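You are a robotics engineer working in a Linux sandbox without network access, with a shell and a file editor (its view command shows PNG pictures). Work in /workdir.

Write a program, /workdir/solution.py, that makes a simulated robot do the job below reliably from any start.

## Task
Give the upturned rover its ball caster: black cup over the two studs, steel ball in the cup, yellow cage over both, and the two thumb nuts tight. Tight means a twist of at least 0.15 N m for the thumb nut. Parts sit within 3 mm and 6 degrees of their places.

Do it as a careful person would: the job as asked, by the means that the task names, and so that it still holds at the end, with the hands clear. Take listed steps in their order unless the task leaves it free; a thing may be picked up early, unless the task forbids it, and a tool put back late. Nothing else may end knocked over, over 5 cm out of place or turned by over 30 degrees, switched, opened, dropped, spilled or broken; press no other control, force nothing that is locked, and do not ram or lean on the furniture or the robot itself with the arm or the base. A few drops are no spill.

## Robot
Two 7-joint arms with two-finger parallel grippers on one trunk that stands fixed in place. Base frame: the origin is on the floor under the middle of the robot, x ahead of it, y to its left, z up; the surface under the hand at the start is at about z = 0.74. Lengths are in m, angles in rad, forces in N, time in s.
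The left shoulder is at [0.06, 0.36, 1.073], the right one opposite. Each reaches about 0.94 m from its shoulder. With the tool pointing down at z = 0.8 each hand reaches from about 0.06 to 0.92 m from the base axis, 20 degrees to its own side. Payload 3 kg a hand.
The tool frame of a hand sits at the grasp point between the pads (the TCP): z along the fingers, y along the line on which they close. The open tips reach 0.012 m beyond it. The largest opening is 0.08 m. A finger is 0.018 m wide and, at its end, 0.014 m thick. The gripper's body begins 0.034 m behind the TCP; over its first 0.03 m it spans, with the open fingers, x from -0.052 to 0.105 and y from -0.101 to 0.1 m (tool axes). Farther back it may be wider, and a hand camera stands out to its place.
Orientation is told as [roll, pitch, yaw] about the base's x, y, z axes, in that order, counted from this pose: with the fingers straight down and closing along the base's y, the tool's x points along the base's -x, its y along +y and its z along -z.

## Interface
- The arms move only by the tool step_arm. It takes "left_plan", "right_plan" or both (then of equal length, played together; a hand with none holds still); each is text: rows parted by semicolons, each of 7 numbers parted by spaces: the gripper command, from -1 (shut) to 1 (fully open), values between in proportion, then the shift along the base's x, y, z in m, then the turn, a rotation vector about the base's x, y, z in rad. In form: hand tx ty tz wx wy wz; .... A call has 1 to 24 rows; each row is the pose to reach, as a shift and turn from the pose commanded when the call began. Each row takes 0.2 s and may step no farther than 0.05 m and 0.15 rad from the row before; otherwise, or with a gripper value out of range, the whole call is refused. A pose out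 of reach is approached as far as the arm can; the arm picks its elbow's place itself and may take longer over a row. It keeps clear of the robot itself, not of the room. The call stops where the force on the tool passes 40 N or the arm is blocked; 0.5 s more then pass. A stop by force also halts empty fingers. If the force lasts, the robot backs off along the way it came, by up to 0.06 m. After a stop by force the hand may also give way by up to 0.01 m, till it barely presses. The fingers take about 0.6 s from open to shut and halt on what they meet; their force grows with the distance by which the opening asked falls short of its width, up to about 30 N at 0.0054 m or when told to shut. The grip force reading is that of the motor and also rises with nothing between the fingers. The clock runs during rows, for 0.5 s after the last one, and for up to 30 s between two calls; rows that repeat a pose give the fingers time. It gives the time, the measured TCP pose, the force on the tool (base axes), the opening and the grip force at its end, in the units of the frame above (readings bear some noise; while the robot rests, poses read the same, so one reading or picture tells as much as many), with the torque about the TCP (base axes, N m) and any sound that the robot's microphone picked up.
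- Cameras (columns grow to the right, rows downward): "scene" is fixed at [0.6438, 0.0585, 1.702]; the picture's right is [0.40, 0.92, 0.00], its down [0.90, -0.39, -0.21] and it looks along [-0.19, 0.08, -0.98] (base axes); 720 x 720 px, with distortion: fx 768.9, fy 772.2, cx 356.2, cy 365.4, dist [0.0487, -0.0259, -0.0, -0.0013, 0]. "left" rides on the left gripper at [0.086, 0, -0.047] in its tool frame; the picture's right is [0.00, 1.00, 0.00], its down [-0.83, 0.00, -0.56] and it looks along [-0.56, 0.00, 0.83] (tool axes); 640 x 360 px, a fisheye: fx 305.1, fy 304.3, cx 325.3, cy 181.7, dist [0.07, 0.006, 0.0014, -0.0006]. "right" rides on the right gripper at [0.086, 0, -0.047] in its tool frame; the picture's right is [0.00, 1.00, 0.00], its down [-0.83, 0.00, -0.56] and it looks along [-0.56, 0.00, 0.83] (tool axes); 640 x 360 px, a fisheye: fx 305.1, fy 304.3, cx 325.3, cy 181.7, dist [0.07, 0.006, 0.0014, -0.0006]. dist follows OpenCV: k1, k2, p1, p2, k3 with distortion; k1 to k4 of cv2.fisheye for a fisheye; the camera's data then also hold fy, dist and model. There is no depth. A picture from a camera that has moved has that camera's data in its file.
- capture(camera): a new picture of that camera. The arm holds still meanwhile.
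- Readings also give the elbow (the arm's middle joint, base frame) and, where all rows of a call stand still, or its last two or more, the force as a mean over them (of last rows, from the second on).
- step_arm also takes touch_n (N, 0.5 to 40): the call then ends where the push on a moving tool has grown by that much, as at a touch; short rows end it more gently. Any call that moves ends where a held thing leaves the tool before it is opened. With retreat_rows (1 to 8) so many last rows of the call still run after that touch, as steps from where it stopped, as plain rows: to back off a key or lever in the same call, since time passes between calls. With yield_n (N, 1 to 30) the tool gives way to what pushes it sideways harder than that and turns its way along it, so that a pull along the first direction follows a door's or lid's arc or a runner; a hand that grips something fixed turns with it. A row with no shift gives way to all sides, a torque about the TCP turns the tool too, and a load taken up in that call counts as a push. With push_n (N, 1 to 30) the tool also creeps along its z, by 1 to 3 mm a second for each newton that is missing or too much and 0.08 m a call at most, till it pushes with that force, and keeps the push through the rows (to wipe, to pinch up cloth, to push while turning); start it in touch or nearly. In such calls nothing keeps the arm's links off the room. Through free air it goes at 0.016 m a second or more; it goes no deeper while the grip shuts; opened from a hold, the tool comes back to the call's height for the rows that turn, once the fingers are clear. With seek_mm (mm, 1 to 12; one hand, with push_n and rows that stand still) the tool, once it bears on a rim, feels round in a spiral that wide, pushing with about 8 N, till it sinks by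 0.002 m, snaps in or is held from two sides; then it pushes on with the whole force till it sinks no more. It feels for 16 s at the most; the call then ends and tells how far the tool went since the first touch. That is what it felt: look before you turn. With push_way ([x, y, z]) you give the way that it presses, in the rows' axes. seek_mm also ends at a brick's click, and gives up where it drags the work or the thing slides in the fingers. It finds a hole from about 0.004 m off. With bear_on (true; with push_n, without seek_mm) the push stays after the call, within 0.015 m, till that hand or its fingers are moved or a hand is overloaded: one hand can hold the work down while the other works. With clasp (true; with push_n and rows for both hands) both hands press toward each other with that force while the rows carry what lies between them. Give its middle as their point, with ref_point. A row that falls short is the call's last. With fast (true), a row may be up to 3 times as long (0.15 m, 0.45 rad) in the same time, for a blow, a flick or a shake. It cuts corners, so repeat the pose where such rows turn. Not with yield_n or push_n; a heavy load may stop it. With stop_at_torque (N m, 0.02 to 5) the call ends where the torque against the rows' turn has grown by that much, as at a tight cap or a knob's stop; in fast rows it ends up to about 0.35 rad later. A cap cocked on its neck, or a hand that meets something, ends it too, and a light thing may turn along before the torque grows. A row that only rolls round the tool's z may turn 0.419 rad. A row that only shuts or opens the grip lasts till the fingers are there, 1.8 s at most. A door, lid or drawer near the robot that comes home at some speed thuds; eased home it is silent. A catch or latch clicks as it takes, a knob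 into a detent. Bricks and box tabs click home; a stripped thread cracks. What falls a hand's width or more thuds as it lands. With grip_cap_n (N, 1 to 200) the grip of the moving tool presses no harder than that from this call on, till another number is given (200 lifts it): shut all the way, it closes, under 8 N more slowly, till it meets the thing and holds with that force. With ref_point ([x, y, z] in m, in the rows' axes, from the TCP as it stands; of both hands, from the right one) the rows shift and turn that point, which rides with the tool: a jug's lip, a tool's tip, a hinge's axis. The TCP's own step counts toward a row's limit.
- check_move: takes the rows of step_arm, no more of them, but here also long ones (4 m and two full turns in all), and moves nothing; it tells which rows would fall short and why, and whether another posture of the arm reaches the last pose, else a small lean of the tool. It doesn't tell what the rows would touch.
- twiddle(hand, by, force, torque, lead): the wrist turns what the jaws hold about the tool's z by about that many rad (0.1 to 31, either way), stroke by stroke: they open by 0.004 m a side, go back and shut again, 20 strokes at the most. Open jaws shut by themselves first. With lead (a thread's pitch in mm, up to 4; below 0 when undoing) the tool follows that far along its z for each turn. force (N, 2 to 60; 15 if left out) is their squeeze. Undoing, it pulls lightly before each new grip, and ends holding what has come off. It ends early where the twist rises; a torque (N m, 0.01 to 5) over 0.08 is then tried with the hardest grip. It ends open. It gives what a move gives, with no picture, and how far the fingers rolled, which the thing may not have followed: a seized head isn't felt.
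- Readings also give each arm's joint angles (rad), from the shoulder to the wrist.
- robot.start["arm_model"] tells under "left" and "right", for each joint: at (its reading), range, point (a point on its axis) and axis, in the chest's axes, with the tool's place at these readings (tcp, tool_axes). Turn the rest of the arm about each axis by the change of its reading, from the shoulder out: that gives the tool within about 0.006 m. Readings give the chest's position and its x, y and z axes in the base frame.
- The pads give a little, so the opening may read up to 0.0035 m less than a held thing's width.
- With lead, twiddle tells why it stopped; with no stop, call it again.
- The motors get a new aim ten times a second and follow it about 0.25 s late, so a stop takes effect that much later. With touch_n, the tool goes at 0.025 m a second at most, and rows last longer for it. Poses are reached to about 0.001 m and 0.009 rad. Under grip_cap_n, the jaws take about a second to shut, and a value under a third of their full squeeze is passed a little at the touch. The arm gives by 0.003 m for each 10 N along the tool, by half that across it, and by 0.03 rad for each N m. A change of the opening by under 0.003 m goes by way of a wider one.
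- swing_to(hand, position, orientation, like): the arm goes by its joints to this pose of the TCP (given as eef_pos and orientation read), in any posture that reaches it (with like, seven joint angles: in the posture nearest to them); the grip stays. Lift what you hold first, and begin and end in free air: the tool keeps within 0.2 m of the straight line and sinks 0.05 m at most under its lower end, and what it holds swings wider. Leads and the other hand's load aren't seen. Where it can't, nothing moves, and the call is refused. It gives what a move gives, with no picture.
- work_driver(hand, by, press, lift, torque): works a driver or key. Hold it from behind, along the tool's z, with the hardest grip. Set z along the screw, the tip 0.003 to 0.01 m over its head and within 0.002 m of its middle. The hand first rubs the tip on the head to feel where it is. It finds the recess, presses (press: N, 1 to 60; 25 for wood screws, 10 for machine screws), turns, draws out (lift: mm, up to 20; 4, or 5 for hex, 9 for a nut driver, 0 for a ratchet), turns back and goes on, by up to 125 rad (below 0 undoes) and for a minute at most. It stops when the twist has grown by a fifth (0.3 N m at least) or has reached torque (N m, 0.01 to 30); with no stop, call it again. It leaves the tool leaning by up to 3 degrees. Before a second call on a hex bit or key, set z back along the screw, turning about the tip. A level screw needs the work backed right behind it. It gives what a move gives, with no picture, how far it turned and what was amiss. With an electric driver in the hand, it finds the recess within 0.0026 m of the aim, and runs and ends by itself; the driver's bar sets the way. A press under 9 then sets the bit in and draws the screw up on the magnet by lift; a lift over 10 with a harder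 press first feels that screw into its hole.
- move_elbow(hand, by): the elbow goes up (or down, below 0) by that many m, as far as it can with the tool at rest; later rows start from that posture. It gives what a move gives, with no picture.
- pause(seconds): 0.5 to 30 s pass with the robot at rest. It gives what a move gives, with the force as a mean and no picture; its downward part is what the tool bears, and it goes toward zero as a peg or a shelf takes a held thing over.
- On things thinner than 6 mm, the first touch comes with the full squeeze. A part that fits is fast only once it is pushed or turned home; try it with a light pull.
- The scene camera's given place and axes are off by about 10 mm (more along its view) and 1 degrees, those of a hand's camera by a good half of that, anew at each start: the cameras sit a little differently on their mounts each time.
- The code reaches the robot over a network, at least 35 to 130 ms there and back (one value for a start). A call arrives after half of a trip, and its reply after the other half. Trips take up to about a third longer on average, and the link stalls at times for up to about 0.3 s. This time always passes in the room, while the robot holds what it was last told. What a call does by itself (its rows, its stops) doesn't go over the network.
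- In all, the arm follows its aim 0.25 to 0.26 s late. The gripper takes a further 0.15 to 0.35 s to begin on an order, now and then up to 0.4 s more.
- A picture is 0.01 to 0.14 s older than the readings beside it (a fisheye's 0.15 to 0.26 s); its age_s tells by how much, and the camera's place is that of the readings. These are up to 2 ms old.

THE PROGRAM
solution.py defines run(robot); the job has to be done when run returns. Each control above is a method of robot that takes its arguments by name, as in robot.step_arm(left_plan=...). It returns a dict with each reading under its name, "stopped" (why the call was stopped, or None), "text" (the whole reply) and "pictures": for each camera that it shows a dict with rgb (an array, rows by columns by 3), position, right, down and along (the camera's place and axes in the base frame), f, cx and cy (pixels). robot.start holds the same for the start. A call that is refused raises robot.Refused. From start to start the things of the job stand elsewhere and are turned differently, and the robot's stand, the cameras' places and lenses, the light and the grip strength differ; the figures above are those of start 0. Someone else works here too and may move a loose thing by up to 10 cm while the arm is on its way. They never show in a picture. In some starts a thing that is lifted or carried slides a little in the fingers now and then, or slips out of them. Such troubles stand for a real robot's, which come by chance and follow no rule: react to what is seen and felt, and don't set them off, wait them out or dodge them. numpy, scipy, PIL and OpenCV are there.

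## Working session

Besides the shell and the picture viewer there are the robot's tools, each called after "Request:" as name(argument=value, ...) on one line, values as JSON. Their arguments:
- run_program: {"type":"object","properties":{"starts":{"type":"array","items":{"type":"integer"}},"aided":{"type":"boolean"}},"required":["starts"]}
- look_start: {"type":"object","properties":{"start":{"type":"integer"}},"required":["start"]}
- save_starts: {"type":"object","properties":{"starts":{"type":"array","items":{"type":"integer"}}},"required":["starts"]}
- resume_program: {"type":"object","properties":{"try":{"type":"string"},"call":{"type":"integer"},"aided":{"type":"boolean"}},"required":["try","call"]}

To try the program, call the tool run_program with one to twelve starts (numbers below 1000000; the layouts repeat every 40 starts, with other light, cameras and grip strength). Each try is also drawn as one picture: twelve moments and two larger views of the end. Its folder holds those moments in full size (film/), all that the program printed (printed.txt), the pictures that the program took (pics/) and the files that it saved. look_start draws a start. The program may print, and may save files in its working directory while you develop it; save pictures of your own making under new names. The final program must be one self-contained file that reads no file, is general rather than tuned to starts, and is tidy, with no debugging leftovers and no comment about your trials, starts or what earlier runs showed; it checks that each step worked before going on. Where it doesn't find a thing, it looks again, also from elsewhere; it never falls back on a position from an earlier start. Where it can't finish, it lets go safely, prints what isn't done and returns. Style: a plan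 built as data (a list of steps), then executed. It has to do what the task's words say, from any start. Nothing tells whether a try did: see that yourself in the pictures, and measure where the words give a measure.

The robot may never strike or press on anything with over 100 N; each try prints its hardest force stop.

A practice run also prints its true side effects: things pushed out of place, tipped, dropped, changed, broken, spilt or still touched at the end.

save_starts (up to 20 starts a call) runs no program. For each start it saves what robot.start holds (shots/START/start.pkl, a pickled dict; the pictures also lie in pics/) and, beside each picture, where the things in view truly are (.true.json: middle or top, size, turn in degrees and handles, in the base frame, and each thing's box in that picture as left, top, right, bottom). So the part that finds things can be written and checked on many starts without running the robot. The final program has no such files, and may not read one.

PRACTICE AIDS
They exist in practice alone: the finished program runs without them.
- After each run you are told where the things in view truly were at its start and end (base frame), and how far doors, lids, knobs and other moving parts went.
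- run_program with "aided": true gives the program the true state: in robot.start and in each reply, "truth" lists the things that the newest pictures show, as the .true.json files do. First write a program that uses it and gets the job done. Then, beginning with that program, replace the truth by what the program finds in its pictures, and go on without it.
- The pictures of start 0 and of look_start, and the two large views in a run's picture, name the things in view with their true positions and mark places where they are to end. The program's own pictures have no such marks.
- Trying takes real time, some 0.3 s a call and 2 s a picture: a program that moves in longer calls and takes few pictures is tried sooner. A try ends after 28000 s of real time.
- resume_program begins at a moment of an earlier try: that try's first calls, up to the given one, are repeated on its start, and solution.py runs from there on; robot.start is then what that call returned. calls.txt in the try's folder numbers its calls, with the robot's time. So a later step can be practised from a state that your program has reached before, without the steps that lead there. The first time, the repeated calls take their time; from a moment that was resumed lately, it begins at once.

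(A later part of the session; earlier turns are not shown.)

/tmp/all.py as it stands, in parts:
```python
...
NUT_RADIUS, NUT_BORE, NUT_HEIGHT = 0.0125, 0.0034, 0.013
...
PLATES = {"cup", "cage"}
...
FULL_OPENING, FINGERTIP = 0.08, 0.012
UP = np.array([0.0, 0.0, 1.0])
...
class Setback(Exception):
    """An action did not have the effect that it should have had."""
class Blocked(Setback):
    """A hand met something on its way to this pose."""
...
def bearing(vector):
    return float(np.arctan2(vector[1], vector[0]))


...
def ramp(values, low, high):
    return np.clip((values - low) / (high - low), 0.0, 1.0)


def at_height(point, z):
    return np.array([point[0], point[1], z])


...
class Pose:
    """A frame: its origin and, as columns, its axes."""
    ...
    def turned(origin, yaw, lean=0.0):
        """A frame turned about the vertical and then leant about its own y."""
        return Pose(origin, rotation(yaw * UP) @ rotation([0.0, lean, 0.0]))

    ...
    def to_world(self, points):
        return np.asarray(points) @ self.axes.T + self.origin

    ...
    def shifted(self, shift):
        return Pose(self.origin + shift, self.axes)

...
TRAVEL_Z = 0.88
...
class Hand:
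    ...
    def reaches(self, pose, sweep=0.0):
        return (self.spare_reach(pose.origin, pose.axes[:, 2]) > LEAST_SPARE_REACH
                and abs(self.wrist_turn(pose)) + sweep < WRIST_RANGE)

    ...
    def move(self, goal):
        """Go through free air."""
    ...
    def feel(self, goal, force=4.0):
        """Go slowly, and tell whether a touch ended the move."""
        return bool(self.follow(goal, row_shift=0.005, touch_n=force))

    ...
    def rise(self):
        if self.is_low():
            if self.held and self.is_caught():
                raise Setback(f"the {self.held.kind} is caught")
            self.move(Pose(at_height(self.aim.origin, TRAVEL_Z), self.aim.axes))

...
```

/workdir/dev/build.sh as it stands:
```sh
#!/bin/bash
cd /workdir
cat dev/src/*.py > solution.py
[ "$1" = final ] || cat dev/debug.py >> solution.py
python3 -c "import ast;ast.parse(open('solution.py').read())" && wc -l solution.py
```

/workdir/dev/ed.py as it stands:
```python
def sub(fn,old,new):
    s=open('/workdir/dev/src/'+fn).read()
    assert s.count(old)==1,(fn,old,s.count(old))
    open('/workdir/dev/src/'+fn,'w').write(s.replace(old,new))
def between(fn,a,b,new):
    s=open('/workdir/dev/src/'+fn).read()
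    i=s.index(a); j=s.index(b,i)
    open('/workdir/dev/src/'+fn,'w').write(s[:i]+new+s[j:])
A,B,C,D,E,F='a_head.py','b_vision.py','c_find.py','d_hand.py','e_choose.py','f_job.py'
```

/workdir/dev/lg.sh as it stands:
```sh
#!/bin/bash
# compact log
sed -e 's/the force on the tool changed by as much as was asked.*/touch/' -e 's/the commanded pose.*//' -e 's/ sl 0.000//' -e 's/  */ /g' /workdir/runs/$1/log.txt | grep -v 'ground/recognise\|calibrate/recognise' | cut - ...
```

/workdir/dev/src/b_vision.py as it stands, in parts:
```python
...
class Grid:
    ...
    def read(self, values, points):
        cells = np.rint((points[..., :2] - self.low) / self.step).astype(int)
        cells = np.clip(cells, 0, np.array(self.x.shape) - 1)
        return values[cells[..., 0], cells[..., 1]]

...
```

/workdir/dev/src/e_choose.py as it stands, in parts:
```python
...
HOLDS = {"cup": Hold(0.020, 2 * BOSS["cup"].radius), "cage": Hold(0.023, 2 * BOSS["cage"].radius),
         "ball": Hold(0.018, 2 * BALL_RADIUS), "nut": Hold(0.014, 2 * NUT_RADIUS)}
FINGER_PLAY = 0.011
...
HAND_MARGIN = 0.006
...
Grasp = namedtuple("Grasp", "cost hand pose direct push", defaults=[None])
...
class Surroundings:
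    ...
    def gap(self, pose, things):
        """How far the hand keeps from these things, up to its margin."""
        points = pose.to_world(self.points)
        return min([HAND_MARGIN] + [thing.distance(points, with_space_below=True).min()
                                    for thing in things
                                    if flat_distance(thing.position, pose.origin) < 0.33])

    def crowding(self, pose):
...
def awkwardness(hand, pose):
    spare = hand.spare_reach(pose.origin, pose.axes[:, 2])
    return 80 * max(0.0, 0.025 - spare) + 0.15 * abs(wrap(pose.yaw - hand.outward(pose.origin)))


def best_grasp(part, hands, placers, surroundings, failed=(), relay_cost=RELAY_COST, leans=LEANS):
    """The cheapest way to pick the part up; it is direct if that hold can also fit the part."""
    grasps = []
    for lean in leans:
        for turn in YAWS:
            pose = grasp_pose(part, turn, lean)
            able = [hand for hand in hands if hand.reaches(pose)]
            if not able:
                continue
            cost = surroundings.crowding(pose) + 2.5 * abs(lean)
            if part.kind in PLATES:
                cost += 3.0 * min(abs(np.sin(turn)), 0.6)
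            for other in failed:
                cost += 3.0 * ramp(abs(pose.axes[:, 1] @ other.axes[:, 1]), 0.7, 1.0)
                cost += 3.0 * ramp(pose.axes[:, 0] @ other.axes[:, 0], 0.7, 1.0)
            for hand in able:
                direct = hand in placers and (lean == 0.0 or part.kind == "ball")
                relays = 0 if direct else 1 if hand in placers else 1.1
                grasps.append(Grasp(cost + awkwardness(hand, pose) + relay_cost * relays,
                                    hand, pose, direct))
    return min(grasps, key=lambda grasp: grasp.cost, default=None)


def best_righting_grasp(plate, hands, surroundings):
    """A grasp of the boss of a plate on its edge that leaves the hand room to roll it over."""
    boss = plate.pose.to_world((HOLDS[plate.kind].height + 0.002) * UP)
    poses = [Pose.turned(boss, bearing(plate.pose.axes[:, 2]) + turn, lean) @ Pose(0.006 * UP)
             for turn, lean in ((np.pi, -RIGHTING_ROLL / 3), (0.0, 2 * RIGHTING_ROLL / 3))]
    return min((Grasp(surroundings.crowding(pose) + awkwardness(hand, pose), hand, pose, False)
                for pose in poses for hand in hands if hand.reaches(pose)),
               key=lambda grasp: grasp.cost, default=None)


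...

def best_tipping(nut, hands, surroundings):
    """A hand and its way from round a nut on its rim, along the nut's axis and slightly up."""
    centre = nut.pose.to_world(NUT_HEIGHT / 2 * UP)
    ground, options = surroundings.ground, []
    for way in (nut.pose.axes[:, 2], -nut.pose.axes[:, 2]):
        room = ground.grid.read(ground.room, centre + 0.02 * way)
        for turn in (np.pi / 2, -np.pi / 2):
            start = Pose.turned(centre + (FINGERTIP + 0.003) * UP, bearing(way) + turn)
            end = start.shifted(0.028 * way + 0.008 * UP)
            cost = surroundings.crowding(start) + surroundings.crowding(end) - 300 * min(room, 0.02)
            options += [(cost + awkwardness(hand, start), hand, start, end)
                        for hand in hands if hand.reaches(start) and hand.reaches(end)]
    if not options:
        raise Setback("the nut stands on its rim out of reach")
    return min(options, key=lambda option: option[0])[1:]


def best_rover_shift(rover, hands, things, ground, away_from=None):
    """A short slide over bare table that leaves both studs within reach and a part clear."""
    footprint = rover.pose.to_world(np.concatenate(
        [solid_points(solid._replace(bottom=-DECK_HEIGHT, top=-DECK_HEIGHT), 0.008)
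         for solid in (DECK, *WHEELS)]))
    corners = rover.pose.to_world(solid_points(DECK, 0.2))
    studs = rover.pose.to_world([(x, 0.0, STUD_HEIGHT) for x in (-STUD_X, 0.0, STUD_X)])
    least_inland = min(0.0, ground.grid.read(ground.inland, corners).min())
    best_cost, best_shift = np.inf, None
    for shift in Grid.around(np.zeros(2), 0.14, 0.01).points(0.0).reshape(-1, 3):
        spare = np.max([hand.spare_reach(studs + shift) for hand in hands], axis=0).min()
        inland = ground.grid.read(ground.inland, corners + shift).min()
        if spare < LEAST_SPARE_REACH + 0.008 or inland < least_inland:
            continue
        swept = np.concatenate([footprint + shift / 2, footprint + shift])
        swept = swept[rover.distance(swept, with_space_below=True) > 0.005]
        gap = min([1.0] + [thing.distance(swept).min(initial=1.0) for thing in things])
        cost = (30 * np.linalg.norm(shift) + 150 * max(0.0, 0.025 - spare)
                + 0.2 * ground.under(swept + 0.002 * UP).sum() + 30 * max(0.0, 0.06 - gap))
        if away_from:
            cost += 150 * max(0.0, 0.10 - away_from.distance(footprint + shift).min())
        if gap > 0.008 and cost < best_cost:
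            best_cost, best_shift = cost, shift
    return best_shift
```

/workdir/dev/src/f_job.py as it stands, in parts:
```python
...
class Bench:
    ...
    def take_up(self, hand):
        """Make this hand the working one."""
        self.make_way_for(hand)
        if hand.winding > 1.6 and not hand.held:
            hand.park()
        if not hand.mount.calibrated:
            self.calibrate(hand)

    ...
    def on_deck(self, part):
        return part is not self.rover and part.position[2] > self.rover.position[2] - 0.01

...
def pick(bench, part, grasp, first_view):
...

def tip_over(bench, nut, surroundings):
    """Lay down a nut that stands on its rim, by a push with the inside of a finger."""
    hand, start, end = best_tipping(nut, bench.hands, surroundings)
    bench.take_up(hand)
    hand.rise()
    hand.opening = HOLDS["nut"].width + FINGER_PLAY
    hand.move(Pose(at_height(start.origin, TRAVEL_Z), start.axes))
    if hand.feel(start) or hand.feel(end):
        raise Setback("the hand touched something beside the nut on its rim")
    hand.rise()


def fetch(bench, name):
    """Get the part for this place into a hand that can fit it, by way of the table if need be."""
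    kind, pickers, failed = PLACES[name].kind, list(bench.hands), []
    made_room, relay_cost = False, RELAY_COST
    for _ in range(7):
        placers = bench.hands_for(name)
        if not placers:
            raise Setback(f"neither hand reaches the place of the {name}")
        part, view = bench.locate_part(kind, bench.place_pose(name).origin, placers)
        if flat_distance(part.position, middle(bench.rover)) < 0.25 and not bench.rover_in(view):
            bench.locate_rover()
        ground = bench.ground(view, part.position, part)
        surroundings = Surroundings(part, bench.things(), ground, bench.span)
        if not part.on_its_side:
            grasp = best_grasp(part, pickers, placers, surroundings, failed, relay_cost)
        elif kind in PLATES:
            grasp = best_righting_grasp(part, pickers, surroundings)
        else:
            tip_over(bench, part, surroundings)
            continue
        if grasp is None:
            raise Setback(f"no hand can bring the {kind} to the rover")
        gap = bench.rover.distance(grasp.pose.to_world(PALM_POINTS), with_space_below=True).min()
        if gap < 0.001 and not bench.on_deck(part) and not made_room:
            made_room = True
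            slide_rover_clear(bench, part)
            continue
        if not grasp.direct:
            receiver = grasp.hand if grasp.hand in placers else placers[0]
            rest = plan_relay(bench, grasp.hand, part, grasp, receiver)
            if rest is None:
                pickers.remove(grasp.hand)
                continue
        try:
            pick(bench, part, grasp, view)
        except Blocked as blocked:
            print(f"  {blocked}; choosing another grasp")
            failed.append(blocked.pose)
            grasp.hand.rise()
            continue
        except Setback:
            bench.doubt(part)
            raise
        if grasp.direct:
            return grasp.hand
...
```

```bash
cd /workdir/dev && python - <<'E'
from ed import *
sub(E,'''def best_grasp(part, hands,''','''def resemblance(pose, failed):
    """The cost of holding the hand as it was held when it met something."""
    return sum(3.0 * ramp(abs(pose.axes[:, 1] @ other.axes[:, 1]), 0.7, 1.0)
               + 3.0 * ramp(pose.axes[:, 0] @ other.axes[:, 0], 0.7, 1.0) for other in failed)


def best_grasp(part, hands,''')
sub(E,'''            cost = surroundings.crowding(pose) + 2.5 * abs(lean)
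''','''            cost = surroundings.crowding(pose) + 2.5 * abs(lean) + resemblance(pose, failed)
''')
sub(E,'''            for other in failed:
                cost += 3.0 * ramp(abs(pose.axes[:, 1] @ other.axes[:, 1]), 0.7, 1.0)
                cost += 3.0 * ramp(pose.axes[:, 0] @ other.axes[:, 0], 0.7, 1.0)
''','')
between(E,'def best_tipping(','def best_rover_shift','''def best_tipping(nut, hands, surroundings, failed):
    """A hand round a nut on its rim, and its push along the nut's axis and slightly up."""
    centre = nut.pose.to_world(NUT_HEIGHT / 2 * UP)
    ground, grasps = surroundings.ground, []
    for way in (nut.pose.axes[:, 2], -nut.pose.axes[:, 2]):
        room, push = ground.grid.read(ground.room, centre + 0.02 * way), 0.028 * way + 0.008 * UP
        for turn in (np.pi / 2, -np.pi / 2):
            pose = Pose.turned(centre + (FINGERTIP + 0.003) * UP, bearing(way) + turn)
            cost = (surroundings.crowding(pose) + surroundings.crowding(pose.shifted(push))
                    + resemblance(pose, failed) - 300 * min(room, 0.02))
            grasps += [Grasp(cost + awkwardness(hand, pose), hand, pose, True, push)
                       for hand in hands if hand.reaches(pose) and hand.reaches(pose.shifted(push))]
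    return min(grasps, key=lambda grasp: grasp.cost, default=None)


''')
sub(E,'''def best_righting_grasp(plate, hands, surroundings):''','''def best_righting_grasp(plate, hands, surroundings, failed):''')
sub(E,'''    return min((Grasp(surroundings.crowding(pose) + awkwardness(hand, pose), hand, pose, False)
                for pose in poses for hand in hands if hand.reaches(pose)),
               key=lambda grasp: grasp.cost, default=None)
''','''    grasps = [Grasp(surroundings.crowding(pose) + resemblance(pose, failed)
                    + awkwardness(hand, pose), hand, pose, False)
              for pose in poses for hand in hands if hand.reaches(pose)]
    return min(grasps, key=lambda grasp: grasp.cost, default=None)
''')
between(F,'def tip_over(','def fetch(','''def tip_over(bench, grasp):
    """Lay down a nut that stands on its rim, by a push with the inside of a finger."""
    hand, pose = grasp.hand, grasp.pose
    bench.take_up(hand)
    hand.rise()
    hand.opening = HOLDS["nut"].width + FINGER_PLAY
    hand.move(Pose(at_height(pose.origin, TRAVEL_Z), pose.axes))
    if hand.feel(pose) or hand.feel(pose.shifted(grasp.push)):
        raise Blocked("the hand touched something beside the nut on its rim", pose)
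    hand.rise()


''')
between(F,'''        elif kind in PLATES:
            grasp = best_righting''','''            made_room = True''','''        elif kind in PLATES:
            grasp = best_righting_grasp(part, pickers, surroundings, failed)
        else:
            grasp = best_tipping(part, pickers, surroundings, failed)
        if grasp is None:
            raise Setback(f"no hand can bring the {kind} to the rover")
        cramped = surroundings.gap(grasp.pose, [bench.rover]) < (HAND_MARGIN if failed else 0.001)
        if cramped and not bench.on_deck(part) and not made_room:
''')
sub(F,'''        try:
            pick(bench, part, grasp, view)
''','''        try:
            if grasp.push is not None:
                tip_over(bench, grasp)
                continue
            pick(bench, part, grasp, view)
''')
E
sed -n '/^def fetch/,/^def plan_relay/p' src/f_job.py; awk 'length>100' src/*.py; cat preset.sh; grep -n "second nut\|^== " ../runs/046_start190/log.txt | tail -8
```

```text
def fetch(bench, name):
    """Get the part for this place into a hand that can fit it, by way of the table if need be."""
    kind, pickers, failed = PLACES[name].kind, list(bench.hands), []
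    made_room, relay_cost = False, RELAY_COST
    for _ in range(7):
        placers = bench.hands_for(name)
        if not placers:
            raise Setback(f"neither hand reaches the place of the {name}")
        part, view = bench.locate_part(kind, bench.place_pose(name).origin, placers)
        if flat_distance(part.position, middle(bench.rover)) < 0.25 and not bench.rover_in(view):
            bench.locate_rover()
        ground = bench.ground(view, part.position, part)
        surroundings = Surroundings(part, bench.things(), ground, bench.span)
        if not part.on_its_side:
            grasp = best_grasp(part, pickers, placers, surroundings, failed, relay_cost)
        elif kind in PLATES:
            grasp = best_righting_grasp(part, pickers, surroundings, failed)
        else:
            grasp = best_tipping(part, pickers, surroundings, failed)
        if grasp is None:
            raise Setback(f"no hand can bring the {kind} to the rover")
        cramped = surroundings.gap(grasp.pose, [bench.rover]) < (HAND_MARGIN if failed else 0.001)
        if cramped and not bench.on_deck(part) and not made_room:
            made_room = True
            slide_rover_clear(bench, part)
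            continue
        if not grasp.direct:
            receiver = grasp.hand if grasp.hand in placers else placers[0]
            rest = plan_relay(bench, grasp.hand, part, grasp, receiver)
            if rest is None:
                pickers.remove(grasp.hand)
                continue
        try:
            if grasp.push is not None:
                tip_over(bench, grasp)
                continue
            pick(bench, part, grasp, view)
        except Blocked as blocked:
            print(f"  {blocked}; choosing another grasp")
            failed.append(blocked.pose)
            grasp.hand.rise()
            continue
        except Setback:
            bench.doubt(part)
            raise
        if grasp.direct:
            return grasp.hand
        set_down(bench, grasp.hand, rest)
        failed, relay_cost = [], relay_cost + RELAY_COST
    bench.doubt(part)
    raise Setback(f"no hand gets a good hold of the {kind}")


def plan_relay(bench, hand, part, grasp, receiver):
#!/bin/bash
# debug build that starts with some parts fitted / strayed: preset.sh "'cup','ball'" "'nut'" [steps]
cd /workdir; dev/build.sh
cat >> solution.py <<Y

_init=Bench.__init__
def _preset(s,robot):
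    _init(s,robot); s.fitted=[$1]; s.strayed={k:np.array([.65,0,.8]) for k in [$2]}
Bench.__init__=_preset
_mp=make_plan
def make_plan():
    p=_mp(); only=[${3}]
    return [p[i] for i in only] if only else p
Y
47:== #115 t=176.9
74:== #198 t=322.9
80:== #273 t=480.4
81:put the second nut on its stud
142:== #438 t=759.0
144:== #441 t=762.7
146:== #441 t=762.7
148:Not done: put the second nut on its stud; tighten the second nut
```

```bash
cd /workdir && dev/preset.sh "'cup','ball','cage','first nut'" "'nut'" "0,6,7"; sed -n 286,293p runs/046_start190/calls.txt | cut -c1-120
```

```text
2190 solution.py
286 503.3 s step_arm
287 504.8 s step_arm
288 508.0 s step_arm
289 509.1 s pause
290 510.3 s step_arm
291 511.4 s pause
292 512.8 s step_arm
293 513.9 s pause
```

Request:
resume_program(try="046_start190", call=312)

```text
start 190: the program ran to its end; ended at 1052 s after 268 calls; force stops 0; side effects: none; picture: runs/047_start190/film.png
truly, at the start (base frame, m): upturned rover middle [0.631, -0.11, 0.787], turned 98.0 degrees; caster cup middle [0.689, 0.23, 0.757], turned 105.0 degrees; steel ball middle [0.706, 0.034, 0.753], turned 34.0 degrees; caster cage middle [0.598, 0.25, 0.763], turned -90.0 degrees; thumb nut middle [0.765, 0.158, 0.746], turned 52.0 degrees; thumb nut middle [0.522, 0.186, 0.746], turned 147.0 degrees; caster parts board middle [0.64, 0.21, 0.745], turned -90.0 degrees; eject button middle [0.791, 0.521, 1.014], slid to -0.0 (shut 0.0, open 0.002); fifteen-hole beam middle [0.828, 0.284, 0.749], turned -88.0 degrees; memory stick middle [0.784, 0.384, 0.744], turned -70.0 degrees; eleven-hole beam middle [0.856, 0.29, 0.749], turned -91.0 degrees; beams tray middle [0.87, 0.29, 0.76], turned -90.0 degrees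; forty-tooth gear middle [0.83, 0.129, 0.747], turned -126.0 degrees; thirteen-hole beam middle [0.884, 0.299, 0.749], turned -91.0 degrees; twenty-four-tooth gear middle [0.83, 0.07, 0.747], turned -50.0 degrees; nine-hole beam middle [0.81, -0.31, 0.745], turned -28.0 degrees
truly, at the end (base frame, m): upturned rover middle [0.623, -0.115, 0.787], turned 96.0 degrees; caster cup middle [0.679, -0.109, 0.802], turned 96.0 degrees; steel ball middle [0.679, -0.109, 0.822], turned -48.0 degrees; caster cage middle [0.679, -0.109, 0.814], turned -84.0 degrees; thumb nut middle [0.684, -0.161, 0.808], turned 76.0 degrees; thumb nut middle [0.673, -0.058, 0.808], turned -73.0 degrees
truly, parts that move: eject button slides from 0 (shut) to 2 (open) mm: -0 at the start, -0 to -0 on the way, -0 at the end; main mouse second button slides from 0 (shut) to 1 (open) mm: -0 at the start, -0 to -0 on the way, -0 at the end; main mouse wheel turns from 0 (shut) to 360 (open) degrees: -0 at the start, -0 to -0 on the way, -0 at the end; main mouse main button slides from 0 (shut) to 1 (open) mm: -0 at the start, -0 to -0 on the way, -0 at the end
  the second nut does not take the thread; turning it over
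  the second nut holds against 0.29 N m, 0.1 mm above the cage
The caster is fitted and both nuts are tight.
```

```bash
cd /workdir && dev/lg.sh 047_start190 170 | grep -v "tilted/" | head -50; dev/build.sh
```

```text
== #0 t=0
find the rover and the parts
 fit take_up/calibrate rover ['566r', '571r', '575r', '580r', '584r'] sup 0.66 at [ 0.6847 -0.1073 0.79 ] yaw 1.690 moved [-2.3 -2. -0. ] mount [-0.0007 0.0007 -0.0065 -0
 fit recognise/recognise rover ['587r'] sup 0.84 at [ 0.6847 -0.1074 0.79 ] yaw 1.690 moved [-1.7 0.8 0. ]
== #21 t=587.8
put the second nut on its stud
 fit trim_rover/rover_in rover ['592r'] sup 0.74 at [ 0.6857 -0.1075 0.79 ] yaw 1.683 moved [ 1. -0.1 -0. ]
 fit take_up/calibrate rover ['610l', '614l', '619l', '623l', '627l'] sup 0.66 at [ 0.6857 -0.1044 0.79 ] yaw 1.695 moved [ 2.6 -1.3 0. ] mount [-0.0018 0.0007 0.0049 -0.
 fit recognise/recognise nut ['631l'] sup 0.35 at [0.636 0.0205 0.743 ] yaw 0.000 moved [-3.6 2.7 0.5]
 fit fetch/rover_in rover ['631l'] sup 0.78 at [ 0.6871 -0.1049 0.79 ] yaw 1.691 moved [ 1.4 -0.5 -0. ]
 fit recognise/recognise nut ['640r'] sup 0.36 at [0.6398 0.0146 0.7424] yaw -0.647 moved [ 3.8 -3. -0.1]
 rover shift [-0.02 -0.1 0. ]
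 fit recognise/recognise rover ['649l'] sup 0.74 at [ 0.6856 -0.1047 0.79 ] yaw 1.696 moved [-3.4 -1.4 -0. ]
 fit recognise/recognise rover ['667l'] sup 0.79 at [ 0.6653 -0.2004 0.79 ] yaw 1.716 moved [-3.8 0. -0. ]
 fit recognise/recognise nut ['671l'] sup 0.43 at [0.6357 0.0206 0.7435] yaw 2.533 moved [-3.8 2.6 1. ]
 fit fetch/rover_in rover ['671l'] sup 0.73 at [ 0.667 -0.1995 0.79 ] yaw 1.706 moved [ 1.7 0.9 -0. ]
 fit recognise/recognise nut ['697l'] sup 0.76 at [0.649 0.0112 0.7423] yaw -0.633 moved [-0.4 0.4 -0.2]
 fit fetch/rover_in rover ['697l'] sup 0.75 at [ 0.667 -0.1999 0.79 ] yaw 1.707 moved [ 1.7 0.5 -0. ]
 grasp #79 nut right cost 0.4 crowd 0.4 yaw 0.41 lean -0.00 direct True
 fit fit_to_grasp/<genexpr> nut ['697l', '710r'] sup 0.68 at [0.6503 0.0101 0.7385] yaw -0.633 moved [ 1.4 -1.1 -3.8]
 fit measure_grip/fit_in_hand nut ['722r'] sup 0.83 at [ 0.6574 -0.1496 0.8676] yaw 1.710 sl 0.007 moved [-0.6 -0.7 0.1]
 fit trim_rover/rover_in rover ['722r'] sup 0.64 at [ 0.6653 -0.2028 0.79 ] yaw 1.704 moved [-0. -2.4 -0. ]
 set down at [0.6503 0.0101 0.7565]
 #118 t=776.6 ["stopped in row 11 (left hand): touch
 the second nut does not take the thread; turning it over
 fit trim_rover/rover_in rover ['784l'] sup 0.73 at [ 0.6666 -0.2003 0.79 ] yaw 1.715 moved [ 1.3 2.5 -0. ]
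 fit recognise/recognise nut ['793l'] sup 0.74 at [0.6498 0.0107 0.7421] yaw -0.525 moved [-0.5 0.2 -0.4]
 fit fetch/rover_in rover ['793l'] sup 0.86 at [ 0.6667 -0.1993 0.79 ] yaw 1.716 moved [ 0. 1. -0.]
 grasp #132 nut right cost 0.4 crowd 0.4 yaw 0.52 lean 0.00 direct True
 fit fit_to_grasp/<genexpr> nut ['793l', '807r'] sup 0.75 at [0.651 0.0097 0.7384] yaw -0.525 moved [ 1.2 -1. -3.6]
 fit measure_grip/fit_in_hand nut ['819r'] sup 0.85 at [ 0.657 -0.1482 0.8668] yaw 1.716 sl 0.003 moved [-1.3 -0.2 0.3]
 fit trim_rover/rover_in rover ['819r'] sup 0.68 at [ 0.6653 -0.2031 0.79 ] yaw 1.703 moved [-1.4 -2.8 -0. ]
 #156 t=831.7 ["stopped in row 7 (right hand): touch
== #159 t=837.5
tighten the second nut
 fit trim_rover/rover_in rover ['839r'] sup 0.68 at [ 0.6653 -0.2031 0.79 ] yaw 1.696 moved [ 0.1 -0. -0. ]
 #226 t=983.3 ['stopped in row 5 (right hand): the torque grew by the amount asked; 
 #239 t=998.9 ["stopped in row 10 (right hand): touch
 the second nut holds against 0.29 N m, 0.1 mm above the cage
== #240 t=1000.0
let go
== #242 t=1002.2
leave the rover where it stood
 fit recognise/recognise rover ['1011l'] sup 0.85 at [ 0.663 -0.2012 0.79 ] yaw 1.695 moved [-3.7 0.1 -0. ]
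 fit recognise/recognise rover ['1028l'] sup 0.82 at [ 0.6763 -0.1146 0.79 ] yaw 1.691 moved [-3.6 -1. -0. ]
 fit recognise/recognise rover ['1031l'] sup 0.73 at [ 0.6764 -0.1146 0.79 ] yaw 1.692 moved [-3.5 -1.3 -0. ]
 fit recognise/recognise rover ['1046l'] sup 0.79 at [ 0.6777 -0.1078 0.79 ] yaw 1.686 moved [-3.4 -1.5 -0. ]
== #267 t=1046.6
take the hands away
The caster is fitted and both nuts are tight.
2190 solution.py
```

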